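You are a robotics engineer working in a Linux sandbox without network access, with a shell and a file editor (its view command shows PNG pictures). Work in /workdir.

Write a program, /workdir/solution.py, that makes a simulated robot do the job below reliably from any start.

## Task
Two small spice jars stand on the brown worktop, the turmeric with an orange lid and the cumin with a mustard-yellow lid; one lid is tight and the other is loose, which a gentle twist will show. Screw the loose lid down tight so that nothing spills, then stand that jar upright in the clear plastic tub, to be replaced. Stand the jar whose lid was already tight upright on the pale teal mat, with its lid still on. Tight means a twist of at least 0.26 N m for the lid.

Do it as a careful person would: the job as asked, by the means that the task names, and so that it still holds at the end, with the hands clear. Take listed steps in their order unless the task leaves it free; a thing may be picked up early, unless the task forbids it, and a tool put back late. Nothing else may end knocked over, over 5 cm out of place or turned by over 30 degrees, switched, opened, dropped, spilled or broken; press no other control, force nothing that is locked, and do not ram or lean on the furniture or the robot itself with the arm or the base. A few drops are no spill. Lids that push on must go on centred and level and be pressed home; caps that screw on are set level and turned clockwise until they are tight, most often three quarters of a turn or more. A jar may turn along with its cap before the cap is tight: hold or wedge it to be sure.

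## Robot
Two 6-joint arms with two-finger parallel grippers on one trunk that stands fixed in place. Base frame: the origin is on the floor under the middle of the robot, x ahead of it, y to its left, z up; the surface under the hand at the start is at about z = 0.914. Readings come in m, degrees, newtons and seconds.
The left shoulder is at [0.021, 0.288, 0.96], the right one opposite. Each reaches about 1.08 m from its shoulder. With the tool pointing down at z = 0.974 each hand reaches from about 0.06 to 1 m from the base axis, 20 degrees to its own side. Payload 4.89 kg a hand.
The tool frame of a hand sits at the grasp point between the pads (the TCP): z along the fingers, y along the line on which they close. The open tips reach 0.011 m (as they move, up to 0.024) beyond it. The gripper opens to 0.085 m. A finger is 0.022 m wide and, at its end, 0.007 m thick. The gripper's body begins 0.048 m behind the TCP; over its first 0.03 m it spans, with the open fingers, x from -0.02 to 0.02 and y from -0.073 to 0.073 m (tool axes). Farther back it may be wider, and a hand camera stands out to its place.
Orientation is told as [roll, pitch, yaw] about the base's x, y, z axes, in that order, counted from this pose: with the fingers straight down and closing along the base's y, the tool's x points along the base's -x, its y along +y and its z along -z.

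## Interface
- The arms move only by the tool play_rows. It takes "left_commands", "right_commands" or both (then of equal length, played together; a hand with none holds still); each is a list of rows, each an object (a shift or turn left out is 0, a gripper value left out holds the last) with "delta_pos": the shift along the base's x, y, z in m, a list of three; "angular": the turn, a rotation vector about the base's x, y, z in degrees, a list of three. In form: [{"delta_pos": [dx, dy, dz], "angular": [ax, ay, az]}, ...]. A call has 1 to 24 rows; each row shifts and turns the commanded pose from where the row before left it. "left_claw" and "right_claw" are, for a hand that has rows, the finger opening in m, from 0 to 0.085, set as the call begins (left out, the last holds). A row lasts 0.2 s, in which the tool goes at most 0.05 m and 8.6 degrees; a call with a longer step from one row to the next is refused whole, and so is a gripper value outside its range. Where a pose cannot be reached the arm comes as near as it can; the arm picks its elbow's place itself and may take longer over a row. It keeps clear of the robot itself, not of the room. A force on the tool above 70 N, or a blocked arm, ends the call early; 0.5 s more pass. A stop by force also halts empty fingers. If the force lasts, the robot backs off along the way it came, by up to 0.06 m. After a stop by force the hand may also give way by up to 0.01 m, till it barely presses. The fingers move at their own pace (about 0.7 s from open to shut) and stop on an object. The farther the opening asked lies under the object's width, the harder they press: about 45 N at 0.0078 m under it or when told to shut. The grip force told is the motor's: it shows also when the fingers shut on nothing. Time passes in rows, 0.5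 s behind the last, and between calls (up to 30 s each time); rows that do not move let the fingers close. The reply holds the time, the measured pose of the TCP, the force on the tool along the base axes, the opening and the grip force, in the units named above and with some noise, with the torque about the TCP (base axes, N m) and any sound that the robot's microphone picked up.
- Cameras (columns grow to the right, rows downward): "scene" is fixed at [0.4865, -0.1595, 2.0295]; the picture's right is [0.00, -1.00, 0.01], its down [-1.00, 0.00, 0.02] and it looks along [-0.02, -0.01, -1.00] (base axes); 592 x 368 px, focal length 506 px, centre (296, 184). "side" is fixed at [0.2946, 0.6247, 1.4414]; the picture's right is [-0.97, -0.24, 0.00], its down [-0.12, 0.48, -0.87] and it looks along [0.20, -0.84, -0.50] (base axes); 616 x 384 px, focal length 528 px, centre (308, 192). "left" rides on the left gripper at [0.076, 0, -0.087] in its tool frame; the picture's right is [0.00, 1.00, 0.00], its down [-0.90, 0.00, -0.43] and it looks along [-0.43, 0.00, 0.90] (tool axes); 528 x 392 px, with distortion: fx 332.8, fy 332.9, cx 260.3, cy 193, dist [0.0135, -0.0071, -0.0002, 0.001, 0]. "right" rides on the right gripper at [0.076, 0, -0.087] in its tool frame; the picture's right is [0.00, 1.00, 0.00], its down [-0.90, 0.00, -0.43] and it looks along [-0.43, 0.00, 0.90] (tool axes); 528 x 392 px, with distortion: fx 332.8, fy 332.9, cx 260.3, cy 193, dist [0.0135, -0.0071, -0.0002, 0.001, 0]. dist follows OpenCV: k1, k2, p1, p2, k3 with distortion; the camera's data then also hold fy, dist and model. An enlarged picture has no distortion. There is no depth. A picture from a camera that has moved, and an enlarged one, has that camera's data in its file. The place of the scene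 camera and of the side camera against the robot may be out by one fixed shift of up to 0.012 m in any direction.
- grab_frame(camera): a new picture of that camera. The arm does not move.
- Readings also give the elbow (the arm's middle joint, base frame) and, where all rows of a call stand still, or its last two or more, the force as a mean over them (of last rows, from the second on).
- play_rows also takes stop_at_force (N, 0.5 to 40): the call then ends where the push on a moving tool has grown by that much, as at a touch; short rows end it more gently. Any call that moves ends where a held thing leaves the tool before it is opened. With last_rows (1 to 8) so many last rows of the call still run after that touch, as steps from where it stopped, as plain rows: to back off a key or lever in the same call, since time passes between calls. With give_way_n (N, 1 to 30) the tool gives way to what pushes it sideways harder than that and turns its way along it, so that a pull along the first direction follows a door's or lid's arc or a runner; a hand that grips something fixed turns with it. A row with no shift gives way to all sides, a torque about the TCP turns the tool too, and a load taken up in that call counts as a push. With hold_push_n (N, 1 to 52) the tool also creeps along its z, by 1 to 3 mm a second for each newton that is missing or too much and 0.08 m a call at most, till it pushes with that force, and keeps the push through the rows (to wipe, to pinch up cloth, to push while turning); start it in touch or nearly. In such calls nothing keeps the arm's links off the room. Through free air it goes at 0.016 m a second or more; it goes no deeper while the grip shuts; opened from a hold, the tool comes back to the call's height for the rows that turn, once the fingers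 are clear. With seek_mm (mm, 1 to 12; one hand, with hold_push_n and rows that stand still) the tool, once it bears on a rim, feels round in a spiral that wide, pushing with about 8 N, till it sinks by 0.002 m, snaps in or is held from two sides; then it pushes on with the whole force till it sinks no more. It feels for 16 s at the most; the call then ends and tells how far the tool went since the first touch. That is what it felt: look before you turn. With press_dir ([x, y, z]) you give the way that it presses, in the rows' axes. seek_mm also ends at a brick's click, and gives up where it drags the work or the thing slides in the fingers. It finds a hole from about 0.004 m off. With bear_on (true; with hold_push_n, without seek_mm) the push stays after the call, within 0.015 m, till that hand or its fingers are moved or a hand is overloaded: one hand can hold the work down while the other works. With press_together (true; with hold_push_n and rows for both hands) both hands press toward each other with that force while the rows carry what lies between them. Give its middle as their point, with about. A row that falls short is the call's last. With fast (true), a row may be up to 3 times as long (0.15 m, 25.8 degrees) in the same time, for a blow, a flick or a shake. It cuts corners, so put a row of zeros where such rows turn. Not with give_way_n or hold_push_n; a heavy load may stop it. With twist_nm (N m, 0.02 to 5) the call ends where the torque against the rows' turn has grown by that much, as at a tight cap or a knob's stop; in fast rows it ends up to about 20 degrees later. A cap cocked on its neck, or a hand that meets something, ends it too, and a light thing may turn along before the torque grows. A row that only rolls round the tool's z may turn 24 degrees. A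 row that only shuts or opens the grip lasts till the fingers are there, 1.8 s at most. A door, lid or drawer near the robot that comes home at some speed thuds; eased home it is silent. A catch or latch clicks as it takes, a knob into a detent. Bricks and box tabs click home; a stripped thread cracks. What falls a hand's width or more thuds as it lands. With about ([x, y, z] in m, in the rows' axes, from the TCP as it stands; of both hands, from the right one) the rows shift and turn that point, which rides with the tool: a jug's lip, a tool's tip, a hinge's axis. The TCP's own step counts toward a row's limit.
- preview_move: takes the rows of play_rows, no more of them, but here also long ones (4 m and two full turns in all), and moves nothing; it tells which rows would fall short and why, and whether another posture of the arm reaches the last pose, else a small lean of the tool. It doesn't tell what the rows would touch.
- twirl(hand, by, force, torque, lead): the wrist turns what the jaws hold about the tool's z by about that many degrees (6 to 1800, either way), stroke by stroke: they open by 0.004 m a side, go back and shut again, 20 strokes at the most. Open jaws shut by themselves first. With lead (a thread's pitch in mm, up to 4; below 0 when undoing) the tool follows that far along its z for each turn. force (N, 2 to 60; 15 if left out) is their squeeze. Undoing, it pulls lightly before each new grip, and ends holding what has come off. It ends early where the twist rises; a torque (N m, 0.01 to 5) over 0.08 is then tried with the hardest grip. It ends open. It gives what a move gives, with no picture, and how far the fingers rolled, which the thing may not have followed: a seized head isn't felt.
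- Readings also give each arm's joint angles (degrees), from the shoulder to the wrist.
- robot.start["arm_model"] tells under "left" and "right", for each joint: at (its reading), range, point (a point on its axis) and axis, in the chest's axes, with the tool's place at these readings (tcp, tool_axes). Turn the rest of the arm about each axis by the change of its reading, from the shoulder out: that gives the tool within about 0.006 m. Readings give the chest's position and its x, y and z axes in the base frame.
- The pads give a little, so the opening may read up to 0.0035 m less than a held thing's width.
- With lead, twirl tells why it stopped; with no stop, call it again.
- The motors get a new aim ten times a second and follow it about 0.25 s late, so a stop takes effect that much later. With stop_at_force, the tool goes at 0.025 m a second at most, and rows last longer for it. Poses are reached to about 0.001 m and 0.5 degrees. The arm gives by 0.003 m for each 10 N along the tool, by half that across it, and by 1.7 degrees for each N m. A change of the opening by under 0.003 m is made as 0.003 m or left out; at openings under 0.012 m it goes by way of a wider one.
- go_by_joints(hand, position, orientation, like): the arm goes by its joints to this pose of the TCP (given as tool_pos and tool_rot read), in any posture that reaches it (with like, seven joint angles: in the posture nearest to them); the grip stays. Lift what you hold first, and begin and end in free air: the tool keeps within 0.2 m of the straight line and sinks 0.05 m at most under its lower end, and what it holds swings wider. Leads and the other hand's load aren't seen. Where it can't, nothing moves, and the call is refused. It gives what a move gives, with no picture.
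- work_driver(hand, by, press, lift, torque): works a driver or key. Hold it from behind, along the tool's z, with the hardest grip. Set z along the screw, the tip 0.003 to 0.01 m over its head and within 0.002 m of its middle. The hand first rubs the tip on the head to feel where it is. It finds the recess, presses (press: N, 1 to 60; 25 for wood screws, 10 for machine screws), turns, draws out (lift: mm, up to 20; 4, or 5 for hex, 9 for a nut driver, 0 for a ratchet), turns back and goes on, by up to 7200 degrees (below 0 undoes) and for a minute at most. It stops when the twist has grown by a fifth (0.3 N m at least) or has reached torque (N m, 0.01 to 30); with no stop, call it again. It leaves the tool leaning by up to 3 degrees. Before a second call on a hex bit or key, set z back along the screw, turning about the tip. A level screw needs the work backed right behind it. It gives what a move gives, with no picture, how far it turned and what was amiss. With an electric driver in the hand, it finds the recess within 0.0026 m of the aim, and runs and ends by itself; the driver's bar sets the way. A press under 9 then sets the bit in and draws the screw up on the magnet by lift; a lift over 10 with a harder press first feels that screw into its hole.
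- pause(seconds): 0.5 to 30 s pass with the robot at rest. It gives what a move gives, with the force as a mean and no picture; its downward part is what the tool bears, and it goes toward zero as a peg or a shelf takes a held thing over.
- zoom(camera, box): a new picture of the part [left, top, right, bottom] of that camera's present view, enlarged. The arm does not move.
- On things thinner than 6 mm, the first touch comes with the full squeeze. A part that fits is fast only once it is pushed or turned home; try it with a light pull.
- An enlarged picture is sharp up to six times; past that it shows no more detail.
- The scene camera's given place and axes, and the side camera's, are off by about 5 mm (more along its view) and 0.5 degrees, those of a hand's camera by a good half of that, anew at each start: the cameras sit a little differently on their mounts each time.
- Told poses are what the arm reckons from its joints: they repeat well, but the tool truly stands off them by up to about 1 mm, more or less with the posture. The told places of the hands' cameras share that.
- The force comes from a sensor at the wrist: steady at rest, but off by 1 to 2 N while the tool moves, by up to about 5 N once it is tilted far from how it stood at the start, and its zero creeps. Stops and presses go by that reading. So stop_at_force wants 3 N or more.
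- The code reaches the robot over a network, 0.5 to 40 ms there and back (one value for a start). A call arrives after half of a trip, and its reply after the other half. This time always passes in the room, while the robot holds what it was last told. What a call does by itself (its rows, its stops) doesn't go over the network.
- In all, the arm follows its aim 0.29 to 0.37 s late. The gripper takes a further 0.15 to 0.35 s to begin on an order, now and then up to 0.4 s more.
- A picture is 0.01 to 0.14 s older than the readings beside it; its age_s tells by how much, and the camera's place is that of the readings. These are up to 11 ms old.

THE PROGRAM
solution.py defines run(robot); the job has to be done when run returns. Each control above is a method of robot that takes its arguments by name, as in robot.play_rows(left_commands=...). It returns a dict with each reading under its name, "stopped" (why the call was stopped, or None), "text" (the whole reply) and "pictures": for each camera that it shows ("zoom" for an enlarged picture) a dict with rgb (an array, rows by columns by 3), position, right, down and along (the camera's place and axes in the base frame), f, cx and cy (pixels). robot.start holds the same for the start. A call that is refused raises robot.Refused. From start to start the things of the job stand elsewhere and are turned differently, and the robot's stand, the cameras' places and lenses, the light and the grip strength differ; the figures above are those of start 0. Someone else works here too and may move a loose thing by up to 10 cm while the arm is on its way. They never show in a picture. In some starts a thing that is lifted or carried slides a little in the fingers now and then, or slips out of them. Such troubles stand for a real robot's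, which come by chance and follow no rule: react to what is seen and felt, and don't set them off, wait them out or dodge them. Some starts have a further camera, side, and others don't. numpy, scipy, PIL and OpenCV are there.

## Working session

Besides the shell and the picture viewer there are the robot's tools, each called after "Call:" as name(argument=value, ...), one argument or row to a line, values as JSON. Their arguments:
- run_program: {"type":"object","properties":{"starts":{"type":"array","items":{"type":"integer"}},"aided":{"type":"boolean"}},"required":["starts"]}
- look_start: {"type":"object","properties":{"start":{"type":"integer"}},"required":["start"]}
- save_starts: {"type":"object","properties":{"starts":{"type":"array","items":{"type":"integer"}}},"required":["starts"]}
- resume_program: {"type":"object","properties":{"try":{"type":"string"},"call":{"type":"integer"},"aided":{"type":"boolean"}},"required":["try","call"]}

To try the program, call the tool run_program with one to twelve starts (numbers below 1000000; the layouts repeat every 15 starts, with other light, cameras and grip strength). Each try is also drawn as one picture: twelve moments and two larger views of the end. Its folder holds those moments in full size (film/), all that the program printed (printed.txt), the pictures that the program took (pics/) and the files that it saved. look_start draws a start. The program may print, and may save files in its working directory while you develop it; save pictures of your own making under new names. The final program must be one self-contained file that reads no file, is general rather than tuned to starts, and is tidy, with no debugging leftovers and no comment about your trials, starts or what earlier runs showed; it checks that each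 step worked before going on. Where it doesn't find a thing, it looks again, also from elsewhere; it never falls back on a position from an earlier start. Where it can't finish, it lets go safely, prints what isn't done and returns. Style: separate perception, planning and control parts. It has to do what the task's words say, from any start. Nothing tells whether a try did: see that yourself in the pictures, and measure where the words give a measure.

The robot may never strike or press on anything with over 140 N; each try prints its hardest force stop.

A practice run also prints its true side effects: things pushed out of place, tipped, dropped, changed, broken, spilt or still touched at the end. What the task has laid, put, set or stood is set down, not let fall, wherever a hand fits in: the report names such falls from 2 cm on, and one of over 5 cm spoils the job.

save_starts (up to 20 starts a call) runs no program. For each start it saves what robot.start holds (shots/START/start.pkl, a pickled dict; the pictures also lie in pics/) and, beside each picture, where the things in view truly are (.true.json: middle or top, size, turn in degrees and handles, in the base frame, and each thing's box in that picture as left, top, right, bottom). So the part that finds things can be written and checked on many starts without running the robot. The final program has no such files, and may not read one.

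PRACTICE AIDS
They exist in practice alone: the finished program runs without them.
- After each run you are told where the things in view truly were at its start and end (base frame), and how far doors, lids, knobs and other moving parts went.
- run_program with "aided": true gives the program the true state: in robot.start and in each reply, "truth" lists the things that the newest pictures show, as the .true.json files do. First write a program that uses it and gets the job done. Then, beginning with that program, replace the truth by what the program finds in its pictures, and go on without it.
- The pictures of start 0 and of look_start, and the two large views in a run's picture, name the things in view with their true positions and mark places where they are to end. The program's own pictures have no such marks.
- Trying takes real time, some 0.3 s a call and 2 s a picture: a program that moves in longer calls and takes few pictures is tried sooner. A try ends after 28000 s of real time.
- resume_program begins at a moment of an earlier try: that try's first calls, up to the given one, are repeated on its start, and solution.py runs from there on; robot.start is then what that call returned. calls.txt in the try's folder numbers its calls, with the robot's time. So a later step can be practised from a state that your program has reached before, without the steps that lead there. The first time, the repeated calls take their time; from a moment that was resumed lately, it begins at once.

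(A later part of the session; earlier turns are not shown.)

View /workdir/runs/008_start1/film.png

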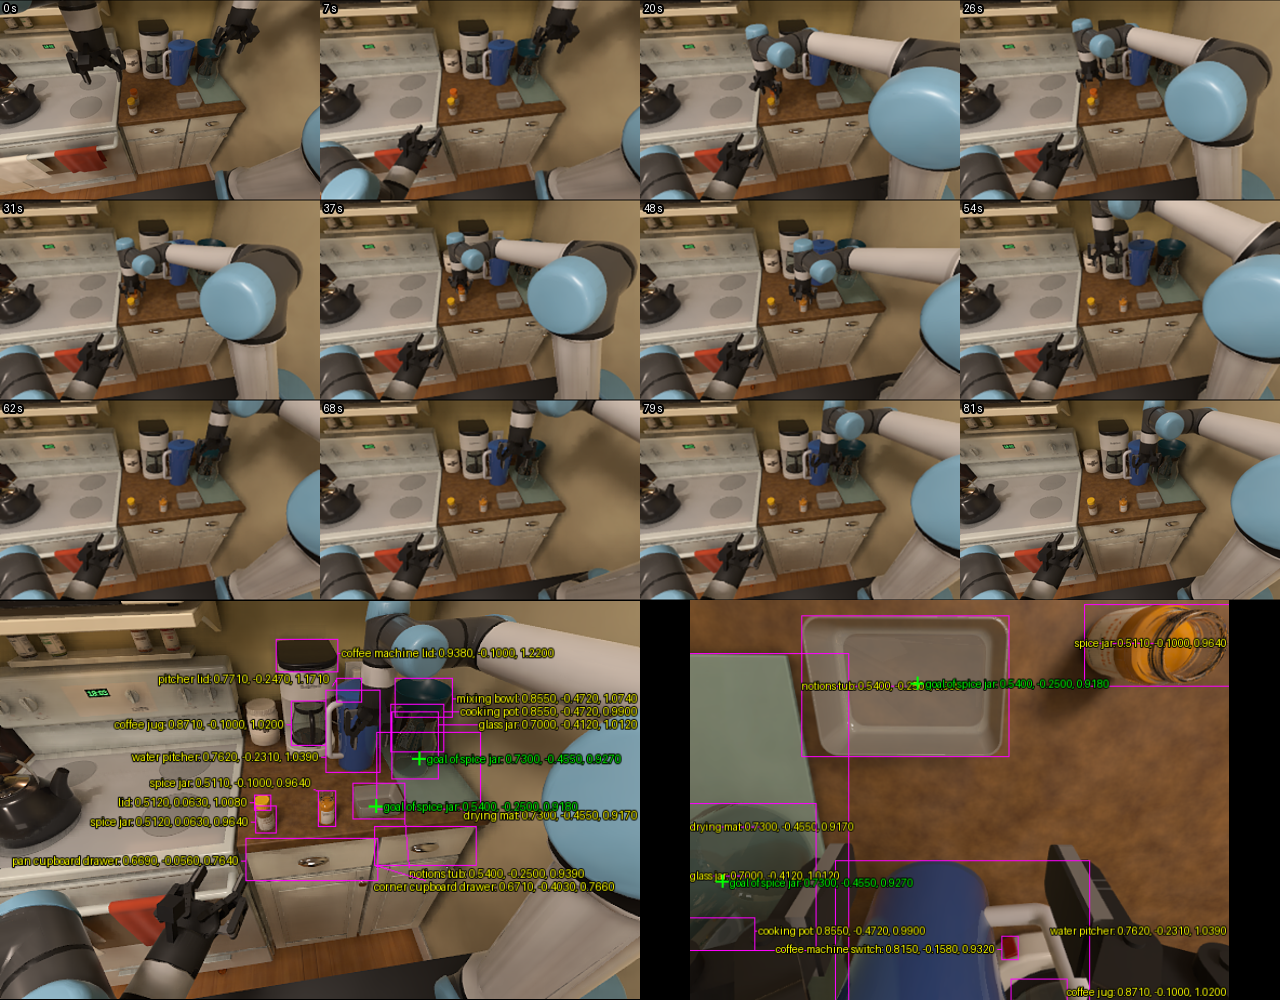

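```bash
cd /workdir; ls runs; ls runs/008_start1 runs/008_start1/pics | head -100; cat runs/008_start1/log.txt | sed 's/_run_module_as_main\/_run_code\///' | cut -c1-260 | sed -n 1,80p
```

```text
002_start0
003_start0
004_start0
005_start1
005_start2
005_start3
005_start4
005_start5
005_start6
006_start1
006_start2
007_start9
008_start1
008_start2
runs/008_start1:
calls.txt
film
film.png
log.txt
meta.pkl
pics
printed.txt
solution.py

runs/008_start1/pics:
000_left.json
000_left.png
000_right.json
000_right.png
000_scene.json
000_scene.png
000_side.json
000_side.png
006_right.json
006_right.png
009_right.json
009_right.png
011_right.json
011_right.png
013_right.json
013_right.png
016_right.json
016_right.png
018_right.json
018_right.png
020_right.json
020_right.png
023_right.json
023_right.png
025_right.json
025_right.png
028_right.json
028_right.png
031_right.json
031_right.png
033_right.json
033_right.png
036_right.json
036_right.png
038_right.json
038_right.png
040_right.json
040_right.png
052_right.json
052_right.png
054_right.json
054_right.png
057_right.json
057_right.png
059_right.json
059_right.png
061_right.json
061_right.png
064_right.json
064_right.png
066_right.json
066_right.png
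068_right.json
068_right.png
071_right.json
071_right.png
073_right.json
073_right.png
076_right.json
076_right.png
078_right.json
078_right.png
080_right.json
080_right.png
083_right.json
083_right.png
1 2.0 _run_module_as_main/_run_code l [0.3296, 0.2798, 1.1699] y0 w0.0705 g0 F[0.3, -0.4, 0.1] T0.01   J[0.58, 0.05, 0.964] t0 J[0.512, 0.063, 0.964] t0
2 6.7 go_by_joints l [0.3197, 0.1396, 1.0499] y160 w0.0705 g0 F[-2.7, -0.2, 2.4] T0.23   J[0.58, 0.05, 0.964] t0 J[0.512, 0.063, 0.964] t0
3 8.0 _run_module_as_main/_run_code l [0.2805, 0.1306, 1.0499] y159 w0.0705 g0 F[-2.6, -0.5, 2.1] T0.22   J[0.58, 0.05, 0.964] t0 J[0.512, 0.063, 0.964] t0
4 9.5 survey r [0.4198, -0.2698, 1.2238] y0 w0.0852 g0 F[-0.6, -0.1, 0.3] T0.01   J[0.58, 0.05, 0.964] t0 J[0.512, 0.063, 0.964] t0
5 pic survey/look J[0.58, 0.05, 0.964] t0 J[0.512, 0.063, 0.964] t0
   > seen ['tub'] {} tub [0.543, -0.255, -0.229]
6 11.9 survey/find_tub_and_mat/search/travel r [0.5528, -0.3201, 1.1843] y0 w0.0852 g0 F[-0.5, -0.4, 0.3] T0.01   J[0.58, 0.05, 0.964] t0 J[0.512, 0.063, 0.964] t0
7 pic find_tub_and_mat/search/look/look J[0.58, 0.05, 0.964] t0 J[0.512, 0.063, 0.964] t0
   > seen ['tub'] {} tub [0.542, -0.253, -0.27]
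8 14.8 _run_code/survey/search/travel r [0.5514, 0.0006, 1.1846] y0 w0.0852 g0 F[0.1, -0.5, 0.3] T0.01   J[0.58, 0.05, 0.964] t0 J[0.512, 0.063, 0.964] t0
9 pic survey/search/look/look J[0.58, 0.05, 0.964] t0 J[0.512, 0.063, 0.964] t0
   > seen ['orange', 'yellow'] {'o': [0.5838, 0.0482, 1.0149], 'y': [0.5138, 0.0618, 1.0116]} tub [0.542, -0.253, -0.27]
10 16.9 _run_code/tighten_loose_lid/hover/travel r [0.5142, 0.0611, 1.055] y40 w0.0705 g0 F[-0.7, 0.1, 0.5] T0.02   J[0.58, 0.05, 0.964] t0 J[0.512, 0.063, 0.964] t0
11 pic tighten_loose_lid/hover/look/look J[0.58, 0.05, 0.964] t0 J[0.512, 0.063, 0.964] t0
   > seen ['orange', 'yellow'] {'o': [0.5838, 0.0482, 1.0149], 'y': [0.5142, 0.0608, 1.0174]} tub [0.542, -0.253, -0.27]
12 20.0 tighten_loose_lid/g/calibrate_camera/turn_to r [0.5142, 0.0613, 1.0555] y-35 w0.0705 g0 F[-0.5, -0.1, 0.7] T0.00   J[0.58, 0.05, 0.964] t0 J[0.512, 0.063, 0.964] t0
13 pic tighten_loose_lid/g/calibrate_camera/look J[0.58, 0.05, 0.964] t0 J[0.512, 0.063, 0.964] t0
14 22.8 tighten_loose_lid/g/calibrate_camera/turn_to r [0.5141, 0.0613, 1.0555] y35 w0.0705 g0 F[-0.1, 0.1, -0.1] T0.00   J[0.58, 0.05, 0.964] t0 J[0.512, 0.063, 0.964] t0
15 pic tighten_loose_lid/g/calibrate_camera/look J[0.58, 0.05, 0.964] t0 J[0.512, 0.063, 0.964] t0
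   > eye [-0.5 -2.   0. ]
16 23.9 _run_code/tighten_loose_lid/hover/travel r [0.514, 0.0606, 1.0543] y40 w0.0705 g0 F[-0.3, -0.2, 0.2] T0.01   J[0.58, 0.05, 0.964] t0 J[0.512, 0.063, 0.964] t0
17 pic tighten_loose_lid/hover/look/look J[0.58, 0.05, 0.964] t0 J[0.512, 0.063, 0.964] t0
   > seen ['yellow'] {'o': [0.5838, 0.0482, 1.0149], 'y': [0.5125, 0.0618, 1.0174]} tub [0.542, -0.253, -0.27]
18 26.0 _run_code/tighten_loose_lid/hover/travel r [0.584, 0.0476, 1.0548] y0 w0.0705 g0 F[-0.5, -0.2, 0.3] T0.00   J[0.58, 0.05, 0.964] t0 J[0.512, 0.063, 0.964] t0
19 pic tighten_loose_lid/hover/look/look J[0.58, 0.05, 0.964] t0 J[0.512, 0.063, 0.964] t0
   > seen ['orange', 'yellow'] {'o': [0.5804, 0.0488, 1.0208], 'y': [0.5125, 0.0618, 1.0174]} tub [0.542, -0.253, -0.27]
20 27.3 bring/pick/hover/travel r [0.5804, 0.0491, 1.0554] y0 w0.0705 g0 F[0.1, -0.1, 0.2] T0.01   J[0.58, 0.05, 0.964] t0 J[0.512, 0.063, 0.964] t0
21 pic pick/hover/look/look J[0.58, 0.05, 0.964] t0 J[0.512, 0.063, 0.964] t0
   > seen ['orange', 'yellow'] {'o': [0.5802, 0.0489, 1.0209], 'y': [0.5125, 0.0618, 1.0174]} tub [0.542, -0.253, -0.27]
22 31.1 tighten_loose_lid/hold_from_side/bring/pick r [0.5805, 0.0495, 0.985] y0 w0.0699 g0 F[-0.6, 0.4, 1.1] T0.02   J[0.58, 0.05, 0.964] t0 J[0.512, 0.063, 0.964] t0
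23 pic hold_from_side/bring/pick/look J[0.58, 0.05, 0.964] t0 J[0.512, 0.063, 0.964] t0
   > rim -18.5
24 32.6 hold_from_side/bring/pick/grip r [0.5805, 0.0495, 0.9849] y0 w0.0423 g44 F[-0.8, 0.1, 1.1] T0.02   J[0.58, 0.05, 0.964] t0 J[0.512, 0.063, 0.964] t0
25 33.8 tighten_loose_lid/hold_from_side/bring/carry r [0.5805, 0.0495, 0.9989] y0 w0.0423 g44 F[-0.7, -0.2, -1.2] T-0.01   J[0.58, 0.049, 0.978] t0 J[0.512, 0.063, 0.964] t0
26 pic bring/carry/look/look J[0.58, 0.049, 0.978] t0 J[0.512, 0.063, 0.964] t0
   > seen ['yellow'] {'o': [0.5802, 0.0489, 1.0209], 'y': [0.5125, 0.0618, 1.0174]} tub [0.542, -0.253, -0.27]
   > rim -18.5
27 35.4 tighten_loose_lid/hold_from_side/bring/carry r [0.5977, 0.0339, 0.9993] y-20 w0.0423 g44 F[-0.8, 0.0, -1.3] T0.01   J[0.597, 0.034, 0.978] t0 J[0.512, 0.063, 0.964] t0
28 pic bring/carry/look/look J[0.597, 0.034, 0.978] t0 J[0.512, 0.063, 0.964] t0
   > seen [] {'o': [0.5802, 0.0489, 1.0209], 'y': [0.5125, 0.0618, 1.0174]} tub [0.542, -0.253, -0.27]
   > rim -19.0
29 36.8 tighten_loose_lid/hold_from_side/bring/carry r [0.5981, 0.0057, 0.9979] y-20 w0.0423 g43 F[-0.2, -0.1, -1.4] T0.01   J[0.597, 0.006, 0.977] t0 J[0.512, 0.063, 0.964] t0
30 pic bring/carry/look/look J[0.597, 0.006, 0.977] t0 J[0.512, 0.063, 0.964] t0
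   > seen [] {'o': [0.5802, 0.0489, 1.0209], 'y': [0.5125, 0.0618, 1.0174]} tub [0.542, -0.253, -0.27]
   > rim -19.0
31 38.6 tighten_loose_lid/hold_from_side/bring/carry r [0.5526, -0.0457, 0.9984] y-20 w0.0420 g44 F[-0.5, -0.2, -0.6] T0.00   J[0.552, -0.045, 0.978] t0 J[0.512, 0.063, 0.964] t0
32 pic bring/carry/look/look J[0.552, -0.045, 0.978] t0 J[0.512, 0.063, 0.964] t0
   > seen [] {'o': [0.5802, 0.0489, 1.0209], 'y': [0.5125, 0.0618, 1.0174]} tub [0.542, -0.253, -0.27]
   > rim -18.5
33 40.3 tighten_loose_lid/hold_from_side/bring/carry r [0.5051, -0.0976, 1.0002] y-20 w0.0420 g44 F[0.1, 0.2, 2.9] T0.01   J[0.511, -0.1, 0.964] t0 J[0.512, 0.063, 0.964] t0
34 pic bring/carry/look/look J[0.511, -0.1, 0.964] t0 J[0.512, 0.063, 0.964] t0
   > seen [] {'o': [0.5802, 0.0489, 1.0209], 'y': [0.5125, 0.0618, 1.0174]} tub [0.542, -0.253, -0.27]
   > rim -19.0
35 41.4 hold_from_side/bring/carry/lower r [0.5052, -0.0975, 1.0002] y-20 w0.0420 g44 F[0.3, -0.2, 0.8] T0.02 STOP stopped in row 3 (right hand): the force on the tool changed by as much as was asked; the commanded pose now l  J[0.511, -0.1, 0.964] t0 J[0.512,
36 42.4 hold_from_side/bring/carry/lower r [0.5051, -0.0975, 1.0002] y-20 w0.0420 g44 F[0.2, -0.3, 1.3] T0.02 STOP stopped in row 2 (right hand): the force on the tool changed by as much as was asked; the commanded pose now l  J[0.511, -0.1, 0.964] t0 J[0.512,
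37 43.5 tighten_loose_lid/hold_from_side/bring/carry r [0.5051, -0.0975, 1.0002] y-20 w0.0420 g44 F[0.2, -0.4, 0.5] T0.00   J[0.511, -0.1, 0.964] t0 J[0.512, 0.063, 0.964] t0
38 44.6 tighten_loose_lid/hold_from_side/bring/carry r [0.5051, -0.0975, 1.0002] y-20 w0.0420 g44 F[0.2, -0.5, 0.3] T0.01   J[0.511, -0.1, 0.964] t0 J[0.512, 0.063, 0.964] t0
39 45.6 hold_from_side/bring/carry/lower r [0.5051, -0.0975, 1.0002] y-20 w0.0420 g43 F[0.0, -0.9, 1.3] T0.00 STOP stopped in row 2 (right hand): the force on the tool changed by as much as was asked; the commanded pose now l  J[0.511, -0.1, 0.964] t0 J[0.512,
40 46.6 hold_from_side/bring/carry/lower r [0.5051, -0.0975, 1.0002] y-20 w0.0420 g43 F[0.2, -0.7, 1.0] T0.01 STOP stopped in row 2 (right hand): the force on the tool changed by as much as was asked; the commanded pose now l  J[0.511, -0.1, 0.964] t0 J[0.512,
41 48.1 tighten_loose_lid/hold_from_side/bring/grip r [0.5051, -0.0975, 1.0002] y-20 w0.0699 g0 F[-0.3, -0.6, 0.0] T0.01  ['heard: thud'] J[0.511, -0.1, 0.964] t0 J[0.512, 0.063, 0.964] t0
42 49.6 pick/hover/travel/rise r [0.5049, -0.0982, 1.0589] y-20 w0.0699 g0 F[-0.6, -0.1, -0.1] T-0.01   J[0.511, -0.1, 0.964] t0 J[0.512, 0.063, 0.964] t0
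43 51.1 bring/pick/hover/travel r [0.5061, -0.0975, 1.0549] y0 w0.0699 g0 F[-0.6, 0.1, 0.7] T0.00   J[0.511, -0.1, 0.964] t0 J[0.512, 0.063, 0.964] t0
44 pic pick/hover/look/look J[0.511, -0.1, 0.964] t0 J[0.512, 0.063, 0.964] t0
   > seen [] {'o': [0.5051, -0.0975, 1.0185], 'y': [0.5125, 0.0618, 1.0174]} tub [0.542, -0.253, -0.27]
45 52.8 pick/hover/search/travel r [0.5514, -0.0976, 1.1841] y0 w0.0852 g0 F[-0.3, -0.6, -0.4] T-0.01   J[0.511, -0.1, 0.964] t0 J[0.512, 0.063, 0.964] t0
46 pic hover/search/look/look J[0.511, -0.1, 0.964] t0 J[0.512, 0.063, 0.964] t0
   > seen ['tub', 'yellow'] {'o': [0.5051, -0.0975, 1.0185], 'y': [0.5125, 0.0618, 1.0174]} tub [0.54, -0.253, -0.292]
47 54.3 pick/hover/search/travel r [0.5522, -0.0298, 1.1843] y0 w0.0852 g0 F[-0.6, -0.9, 0.3] T0.02   J[0.511, -0.1, 0.964] t0 J[0.512, 0.063, 0.964] t0
48 pic hover/search/look/look J[0.511, -0.1, 0.964] t0 J[0.512, 0.063, 0.964] t0
   > seen ['tub', 'yellow'] {'o': [0.5051, -0.0975, 1.0185], 'y': [0.5125, 0.0618, 1.0174]} tub [0.54, -0.254, 0.052]
49 56.3 pick/hover/search/travel r [0.5522, -0.22, 1.1834] y0 w0.0852 g0 F[0.1, -0.2, 0.6] T-0.01   J[0.511, -0.1, 0.964] t0 J[0.512, 0.063, 0.964] t0
50 pic hover/search/look/look J[0.511, -0.1, 0.964] t0 J[0.512, 0.063, 0.964] t0
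   > seen ['tub'] {'o': [0.5051, -0.0975, 1.0185], 'y': [0.5125, 0.0618, 1.0174]} tub [0.54, -0.252, -0.373]
51 58.9 pick/hover/search/travel r [0.5518, 0.0704, 1.1836] y-0 w0.0852 g0 F[-0.5, 0.0, 0.4] T0.02   J[0.511, -0.1, 0.964] t0 J[0.512, 0.063, 0.964] t0
52 pic hover/search/look/look J[0.511, -0.1, 0.964] t0 J[0.512, 0.063, 0.964] t0
   > seen ['yellow'] {'o': [0.5051, -0.0975, 1.0185], 'y': [0.5125, 0.0618, 1.0174]} tub [0.54, -0.252, -0.373]
53 61.9 pick/hover/search/travel r [0.5523, -0.3194, 1.1847] y0 w0.0852 g0 F[-0.7, 0.5, 0.8] T0.01   J[0.511, -0.1, 0.964] t0 J[0.512, 0.063, 0.964] t0
54 pic hover/search/look/look J[0.511, -0.1, 0.964] t0 J[0.512, 0.063, 0.964] t0
   > seen ['tub'] {'o': [0.5051, -0.0975, 1.0185], 'y': [0.5125, 0.0618, 1.0174]} tub [0.541, -0.251, -0.341]
55 64.1 pick/hover/search/travel r [0.4814, -0.1204, 1.2037] y0 w0.0852 g0 F[-0.1, -0.2, 0.5] T0.01   J[0.511, -0.1, 0.964] t0 J[0.512, 0.063, 0.964] t0
```

```bash
cd /workdir; cat src/0_head.py src/1_percept.py
```

```text
"""Tighten the loose spice jar and stand it in the tub; stand the other jar on the mat.

The right hand looks, carries and twists.  The left hand holds a jar from the side, at the
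worktop's front edge, while its lid is tried and tightened.  Lengths are in metres, angles in
degrees, places in the base frame.
"""
import heapq
from dataclasses import dataclass

import cv2
import numpy as np
from scipy import ndimage
from scipy.optimize import least_squares
from scipy.spatial.transform import Rotation

# Sizes of the things.
TABLE_Z = 0.914
TABLE_THICKNESS = 0.035
MAT_Z = TABLE_Z + 0.006
JAR_RADIUS = 0.0215
JAR_HEIGHT = 0.1045
LID_RADIUS = 0.0195
LID_HEIGHT = 0.018
THREAD_PITCH = 0.003
TUB_RIM = np.array([0.045, 0.065])
TUB_FOOT = np.array([0.040, 0.060])
TUB_HEIGHT = 0.05
TUB_FLOOR_Z = TABLE_Z + 0.004
COLOURS = ("orange", "yellow")


def other_colour(colour):
    return COLOURS[1 - COLOURS.index(colour)]


def heading(degrees):
    """The level unit vector that points this many degrees left of straight ahead."""
    return np.array([np.cos(np.radians(degrees)), np.sin(np.radians(degrees))])


def turned(points, degrees):
    """Level points turned anticlockwise about the origin."""
    return np.asarray(points) @ np.array([heading(degrees), heading(degrees + 90)])


def at_height(points, z):
    """Level points lifted to the height z."""
    points = np.asarray(points, float)[..., :2]
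    return np.concatenate([points, np.full(points.shape[:-1] + (1,), z)], axis=-1)


def distance(a, b):
    """The level distance between places."""
    return np.linalg.norm(np.asarray(a)[..., :2] - np.asarray(b)[..., :2], axis=-1)


# The grid on which the worktop is mapped and routes are planned.
CELL = 0.004
GRID = np.stack(np.meshgrid(np.arange(0.25, 1.0, CELL), np.arange(-0.75, 0.45, CELL), indexing="ij"), axis=-1)


def cell_of(place):
    index = np.rint((np.asarray(place)[:2] - GRID[0, 0]) / CELL).astype(int)
    return tuple(np.clip(index, 0, np.array(GRID.shape[:2]) - 1))


def clearance_from(cells):
    """For each cell of the grid, its distance from the nearest of these cells."""
    return ndimage.distance_transform_edt(~cells) * CELL if cells.any() else np.full(cells.shape, np.inf)


def best_cell(score):
    return np.unravel_index(np.argmax(score), score.shape)


# ======================================================================================
# Perception
# ======================================================================================

class View:
    """A picture with its camera's geometry and a mask for each kind of surface in it."""

    def __init__(self, picture, eye_error=0.0, in_the_way=()):
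        self.eye = np.asarray(picture["position"], float) - eye_error
        self.axes = np.array([picture[key] for key in ("right", "down", "along")], float)
        self.focal = np.array([picture["f"], picture.get("fy", picture["f"])])
        self.centre = np.array([picture["cx"], picture["cy"]])
        self.lens = np.asarray(picture.get("dist", np.zeros(5)), float)
        self.rgb = cv2.GaussianBlur(np.asarray(picture["rgb"], np.float32)[..., :3], (0, 0), 1.0) + 1
        self._classify()
        self.open = np.ones(self.rgb.shape[:2], np.float32)
        for body in in_the_way:
            self.open[self.silhouette(body)] = 0

    def _classify(self):
        """Balance the colours on the worktop's brown, then sort the pixels by their hue."""
        red = self.rgb[..., 0]
        green, blue = self.rgb[..., 1] / red, self.rgb[..., 2] / red
        brown = (green > 0.54) & (green < 0.78) & (blue > 0.2) & (blue < 0.52) & (red > 40)
        brown[:len(brown) * 3 // 10] = False
        level = 110.0
        if brown.mean() > 0.03:
            green, blue = green * 0.66 / np.median(green[brown]), blue * 0.35 / np.median(blue[brown])
            level = np.median(red[brown])
        tint, light = green - blue / 2, red / level
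        overexposed = (red > 248) & (blue < 0.3)
        masks = {
            "orange": (tint > 0.33) & (tint < 0.435 + 0.06 * overexposed) & (blue < 0.42) & (light > 0.4),
            "yellow": (tint > 0.575) & (blue < 0.42) & (light > 0.4),
            "worktop": (tint > 0.44) & (tint < 0.54) & (blue > 0.19) & (blue < 0.47) & (light > 0.2),
            "grey": (tint > 0.45) & (tint < 0.58) & (blue > 0.47) & (light > 0.6),
            "teal": (tint > 0.59) & (blue > 0.65) & (blue < 1.05) & (light > 0.5),
            "dark": (light < 0.6) & (blue > 0.47),
        }
        self.masks = {name: mask.astype(np.float32) for name, mask in masks.items()}
        self.green = green

    def project(self, points):
        """Pixels of points; those that lie far outside the view land far outside the picture."""
        local = (np.asarray(points, float) - self.eye) @ self.axes.T
        flat = np.clip(local[..., :2] / np.maximum(local[..., 2:], 1e-4), -1.5, 1.5)
        x, y = flat[..., 0], flat[..., 1]
        k1, k2, p1, p2, k3 = self.lens
        r2 = x * x + y * y
        radial = 1 + r2 * (k1 + r2 * (k2 + r2 * k3))
        bent = np.stack([x * radial + 2 * p1 * x * y + p2 * (r2 + 2 * x * x),
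                         y * radial + 2 * p2 * x * y + p1 * (r2 + 2 * y * y)], axis=-1)
        return self.centre + self.focal * bent

    @staticmethod
    def sample(image, pixels):
        """The image's values at a two-dimensional array of pixels; zero outside it."""
        return cv2.remap(image, pixels.astype(np.float32), None, cv2.INTER_LINEAR)

    def plan(self, mask, z):
        """A mask laid onto the grid as if all that it shows lay at the height z."""
        return self.sample(mask * self.open, self.project(at_height(GRID, z)))

    def shows(self, points):
        """The share of these points that lie in the picture with nothing of the hand before them."""
        return float(self.sample(self.open, self.project(points)[None]).mean())

    def silhouette(self, points):
        """The pixels that the convex body with these corners covers."""
        mask = np.zeros(self.rgb.shape[:2], np.uint8)
        cv2.fillConvexPoly(mask, cv2.convexHull(np.rint(self.project(points)).astype(np.int32)), 1)
        return mask > 0

    def share(self, kind, points):
        """How much of a convex body's silhouette shows this kind of surface, the hand aside."""
        region = self.silhouette(points) & (self.open > self.masks["dark"])
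        return float(self.masks[kind][region].mean()) if region.sum() > 20 else 0.0


def outline_edges(view, corners, kind, reach):
    """Search across a convex body's outline for the edge of this kind of surface.

    Returns the outline's samples as weights on the corners, their outward normals, the edge
    pixels, whether each was found, and whether each sample can be seen at all.
    """
    pixels = view.project(corners)
    first = cv2.convexHull(pixels.astype(np.float32), returnPoints=False).ravel()
    second = np.roll(first, -1)
    sides = pixels[second] - pixels[first]
    lengths = np.linalg.norm(sides, axis=1) + 1e-9
    along = (np.arange(90) + 0.5) / 90 * lengths.sum()
    side = np.searchsorted(np.cumsum(lengths), along)
    part = 1 - (np.cumsum(lengths)[side] - along) / lengths[side]
    weights = np.zeros((len(along), len(corners)))
    weights[np.arange(len(along)), first[side]] = 1 - part
    weights[np.arange(len(along)), second[side]] += part
    points = weights @ pixels
    normals = sides[side][:, ::-1] * [1, -1] / lengths[side, None]
    normals *= np.sign(np.sum(normals * (points - pixels.mean(axis=0)), axis=1))[:, None]

    steps = np.arange(-reach - 4, reach + 4.25, 0.5)
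    probes = points[:, None] + normals[:, None] * steps[None, :, None]
    inside = ndimage.uniform_filter1d(view.sample(view.masks[kind], probes), 5, axis=1)
    visible = ndimage.minimum_filter1d(view.sample(view.open * (1 - view.masks["dark"]), probes), 13, axis=1)
    contrast = np.linalg.norm(np.gradient(view.sample(view.rgb, probes), axis=1), axis=2)
    gate = np.clip(inside[:, :-12] - inside[:, 12:], 0, 1) * visible[:, 6:-6]
    strength = gate * contrast[:, 6:-6]
    rows, peak = np.arange(len(along)), np.argmax(strength, axis=1)
    near = strength * (np.abs(np.arange(strength.shape[1]) - peak[:, None]) <= 3)
    offsets = near @ steps[6:-6] / (near.sum(axis=1) + 1e-9)
    edges = points + normals * offsets[:, None]
    return weights, normals, edges, gate[rows, peak] > 0.5, visible[:, len(steps) // 2] > 0.5


def fit_outline(view, body, guess, kind, reaches, stiffness):
    """Move the convex body(parameters) until its outline lies on the surface's edges.

    Returns the parameters and the share of the visible outline that then lies on an edge.
    """
    guess = np.array(guess, float)
    fitted, agreement = guess, 0.0
    for reach in reaches:
        weights, normals, edges, found, visible = outline_edges(view, body(fitted), kind, reach)
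        if found.sum() < 12:
            return fitted, 0.0

        def misses(parameters):
            return np.sum((weights @ view.project(body(parameters)) - edges) * normals, axis=1)[found]

        fitted = least_squares(lambda p: np.append(misses(p), stiffness * (p - guess)), fitted,
                               loss="cauchy", f_scale=max(0.6, reach / 6), x_scale="jac", max_nfev=25).x
        agreement = np.sum(np.abs(misses(fitted)) < 1 + reach / 4) / max(visible.sum(), 0.6 * len(visible))
    return fitted, agreement


def lid_body(top):
    """Corners of a level lid with its rounded top edge, from the middle of its top."""
    ring = at_height(heading(np.arange(0, 360, 10)).T, 0)
    levels = ((LID_RADIUS - 0.0012, 0), (LID_RADIUS, 0.0015), (LID_RADIUS, LID_HEIGHT))
    return np.vstack([top + ring * radius - [0, 0, drop] for radius, drop in levels])


def jar_body(top, margin=0.0):
    """Corners of a whole upright jar, from the middle of its lid's top."""
    ring = at_height(heading(np.arange(0, 360, 20)).T, 0) * (JAR_RADIUS + margin)
    return np.vstack([top + ring + [0, 0, margin], top + ring - [0, 0, JAR_HEIGHT + margin]])


def finger_bodies(position, axes, width):
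    """Corners of a hand's two fingers, with a margin."""
    tip = 0.028 - 0.17 * width
    outline = ((0.013, -0.001, tip), (0.013, 0.011, tip), (0.018, -0.001, -0.04), (0.018, 0.045, -0.04))
    return [position + np.array([(front * x, side * (width / 2 + y), z) for x, y, z in outline for front in (1, -1)]) @ axes.T
            for side in (1, -1)]


def lid_rim(view, colour, position, axes):
    """How far beyond the tool point the lower rim of a lid between the fingers lies, or None."""
    depths = np.arange(-0.03, 0.04, 0.0005)
    lines = np.array([at_height(np.tile(LID_RADIUS * heading(angle), (len(depths), 1)), 0) + np.outer(depths, [0, 0, 1])
                      for angle in (-20, -10, 0, 10, 20)])
    coloured = view.sample(view.masks[colour], view.project(position + lines @ axes.T)).mean(axis=0) > 0.5
    runs, count = ndimage.label(ndimage.binary_closing(coloured, iterations=2))
    sizes = np.bincount(runs, minlength=2)[1:]
    return depths[runs == 1 + np.argmax(sizes)].max() if count and sizes.max() >= 8 else None


def fit_lid(view, colour, guess):
    """The middle of the top of a level lid near the guess, or None."""
    scale = view.focal[0] / np.linalg.norm(guess - view.eye)
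    reaches = [max(3, round(scale * reach)) for reach in (0.008, 0.004, 0.002, 0.001)]
    top, agreement = fit_outline(view, lid_body, guess, colour, reaches, np.array([10, 10, 60]))
    return top if agreement > 0.6 and view.share(colour, lid_body(top)) > 0.7 else None


def find_lid(view, colour):
    """The middle of the lid's top, if the view shows the jar of this colour standing; else None."""
    height = TABLE_Z + JAR_HEIGHT
    plan = view.plan(view.masks[colour], height - LID_HEIGHT / 3)
    score = 1.4 * cv2.blur(plan, (7, 7)) - 1.2 * cv2.blur(plan, (19, 19))
    for _ in range(3):
        cell = best_cell(score)
        if score[cell] < 0.4:
            break
        top = fit_lid(view, colour, at_height(GRID[cell], height))
        if top is not None and abs(top[2] - height) < 0.008 + 0.04 * np.linalg.norm(top - view.eye):
            return top
        score[distance(GRID, GRID[cell]) < 2 * LID_RADIUS] = 0
    return None


@dataclass
class Tub:
    centre: np.ndarray
    yaw: float
    agreement: float = 0.0

    def gap(self, places):
        """The level distance of places from the tub's rim; below zero inside."""
        beyond = np.abs(turned(np.asarray(places)[..., :2] - self.centre, -self.yaw)) - TUB_RIM
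        return np.linalg.norm(np.maximum(beyond, 0), axis=-1) + np.minimum(beyond.max(axis=-1), 0)


def tub_body(pose):
    """Corners of the tub, with its rounded edges, from its x, y and yaw."""
    angles = np.concatenate([quarter + np.array([1, 30, 60, 89]) for quarter in (0, 90, 180, 270)])
    ring, rounding = heading(angles).T, 0.012
    return np.vstack([at_height(pose[:2] + turned(np.sign(ring) * (half - rounding) + ring * rounding, pose[2]), z)
                      for half, z in ((TUB_RIM, TABLE_Z + TUB_HEIGHT), (TUB_FOOT, TABLE_Z))])


def fit_tub(view, guess):
    """The tub near the guess, or None."""
    scale = view.focal[0] / np.linalg.norm(at_height(guess.centre, TABLE_Z) - view.eye)
    reaches = [max(3, round(scale * reach)) for reach in (0.016, 0.008, 0.004, 0.002)]
    pose, agreement = fit_outline(view, tub_body, [*guess.centre, guess.yaw], "grey", reaches, np.array([10, 10, 0.02]))
    if agreement < 0.55 or view.share("grey", tub_body(pose)) < 0.45:
        return None
    return Tub(pose[:2], (pose[2] + 90) % 180 - 90, agreement)


def find_tub(view):
    """The tub, as a grey patch of its size with worktop round it; or None."""
    height = TABLE_Z + TUB_HEIGHT * 0.7
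    contrast = view.plan(view.masks["grey"] - view.masks["worktop"] - view.masks["teal"], height)
    offsets = np.stack(np.meshgrid(*[np.arange(-26, 27) * CELL] * 2, indexing="ij"), axis=-1)
    candidates = []
    for yaw in range(-90, 90, 15):
        gap = Tub(np.zeros(2), yaw).gap(offsets)
        inner, outer = (gap < -0.004).astype(np.float32), ((gap > 0.004) & (gap < 0.02)).astype(np.float32)
        score = cv2.filter2D(contrast, -1, inner / inner.sum() - outer / outer.sum())
        candidates.append((score.max(), Tub(GRID[best_cell(score)], yaw)))
    candidates.sort(key=lambda candidate: -candidate[0])
    tubs = [fit_tub(view, guess) for score, guess in candidates[:5] if score > 0.7]
    return max(filter(None, tubs), key=lambda tub: tub.agreement, default=None)


def largest_patch(mask):
    labels, count = ndimage.label(ndimage.binary_opening(mask, iterations=2))
    return labels == 1 + np.argmax(np.bincount(labels.ravel())[1:]) if count else np.zeros_like(mask)


def find_bare_mat(view):
    """The grid cells where the mat is seen directly, not through glass."""
    teal = view.plan(view.masks["teal"], MAT_Z) > 0.5
    if teal.sum() * CELL ** 2 < 0.004:
        return np.zeros_like(teal)
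    green = view.sample(cv2.GaussianBlur(view.green, (0, 0), 1.5), view.project(at_height(GRID, MAT_Z)))
    return largest_patch(teal & (green < np.percentile(green[teal], 35) + 0.03))


def find_front_edge(view):
    """The x of the worktop's front edge, from a camera that sees the pale cupboard under it."""
    worktop = view.plan(view.masks["worktop"], TABLE_Z - TABLE_THICKNESS) > 0.5
    pale = view.plan(view.masks["grey"], TABLE_Z - TABLE_THICKNESS)
    behind = ndimage.uniform_filter1d(worktop.astype(float), 11, axis=0, origin=-5)
    before = np.roll(ndimage.uniform_filter1d(pale, 3, axis=0, origin=1), 1, axis=0)
    votes = (behind * before).sum(axis=1) * CELL
    edge = GRID[np.argmax(votes), 0, 0]
    return edge if votes.max() > 0.2 and edge > view.eye[0] + 0.03 else None


def eye_offset(sightings):
    """A hand camera's level offset in tool axes, from two (place, tool axes) sightings of one thing."""
    (first, first_axes), (second, second_axes) = sightings
    return np.append(np.linalg.solve((first_axes - second_axes)[:2, :2], (first - second)[:2]), 0)


class World:
    """What the pictures have shown so far."""

    def __init__(self, edge):
        self.edge = edge
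        self.lids = {}
        self.tub = None
        self.mat = np.zeros(GRID.shape[:2], bool)
        self.bare = np.zeros(GRID.shape[:2], bool)

    def update(self, view, held=None):
        """Take in a view; return the names of the things that it shows."""
        seen = set()
        for colour in COLOURS:
            lid = find_lid(view, colour) if colour != held else None
            if lid is not None and lid[0] > self.edge:
                seen.add(colour)
                whole_and_near = view.shows(lid_body(lid)) > 0.95 and np.linalg.norm(lid - view.eye) < 0.18
                if whole_and_near or colour not in self.lids or distance(lid, self.lids[colour]) > 0.015:
                    self.lids[colour] = lid

        if self.tub is None or view.shows(self._tub_corners()) > 0.5:
            tub = (self.tub and fit_tub(view, self.tub)) or find_tub(view)
            if tub is not None and tub.centre[0] > self.edge:
                seen.add("tub")
                self.tub = tub

        bare = view.masks["worktop"].copy()
        known = [jar_body(self.lids[colour], 0.005) for colour in seen & set(COLOURS)]
        for body in known + ([self._tub_corners()] if "tub" in seen else []):
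            bare[view.silhouette(body)] = 1
        self.bare |= view.plan(bare, TABLE_Z) > 0.5
        return seen

    def update_mat(self, view):
        """Take the bare part of the mat from a view; return whether it shows enough of it."""
        mat = find_bare_mat(view)
        if mat.sum() * CELL ** 2 < 0.01:
            return False
        self.mat = mat
        return True

    def _tub_corners(self):
        return tub_body(np.append(self.tub.centre, self.tub.yaw))

    def clutter(self):
        """The cells behind the front edge that were never seen bare."""
        unknown = ~(self.bare | self.mat) & (GRID[..., 0] > self.edge)
        return ndimage.binary_opening(unknown, iterations=2, border_value=1)

    def other_lid(self, colour):
        return self.lids.get(other_colour(colour))

    def in_tub(self, place):
        return self.tub.gap(place) < -JAR_RADIUS

    def on_mat(self, place):
        return clearance_from(~self.mat)[cell_of(place)] > JAR_RADIUS + CELL

    def surface_under(self, place):
        if self.tub.gap(place) < 0:
            return TUB_FLOOR_Z
        return MAT_Z if self.mat[cell_of(place)] else TABLE_Z
```

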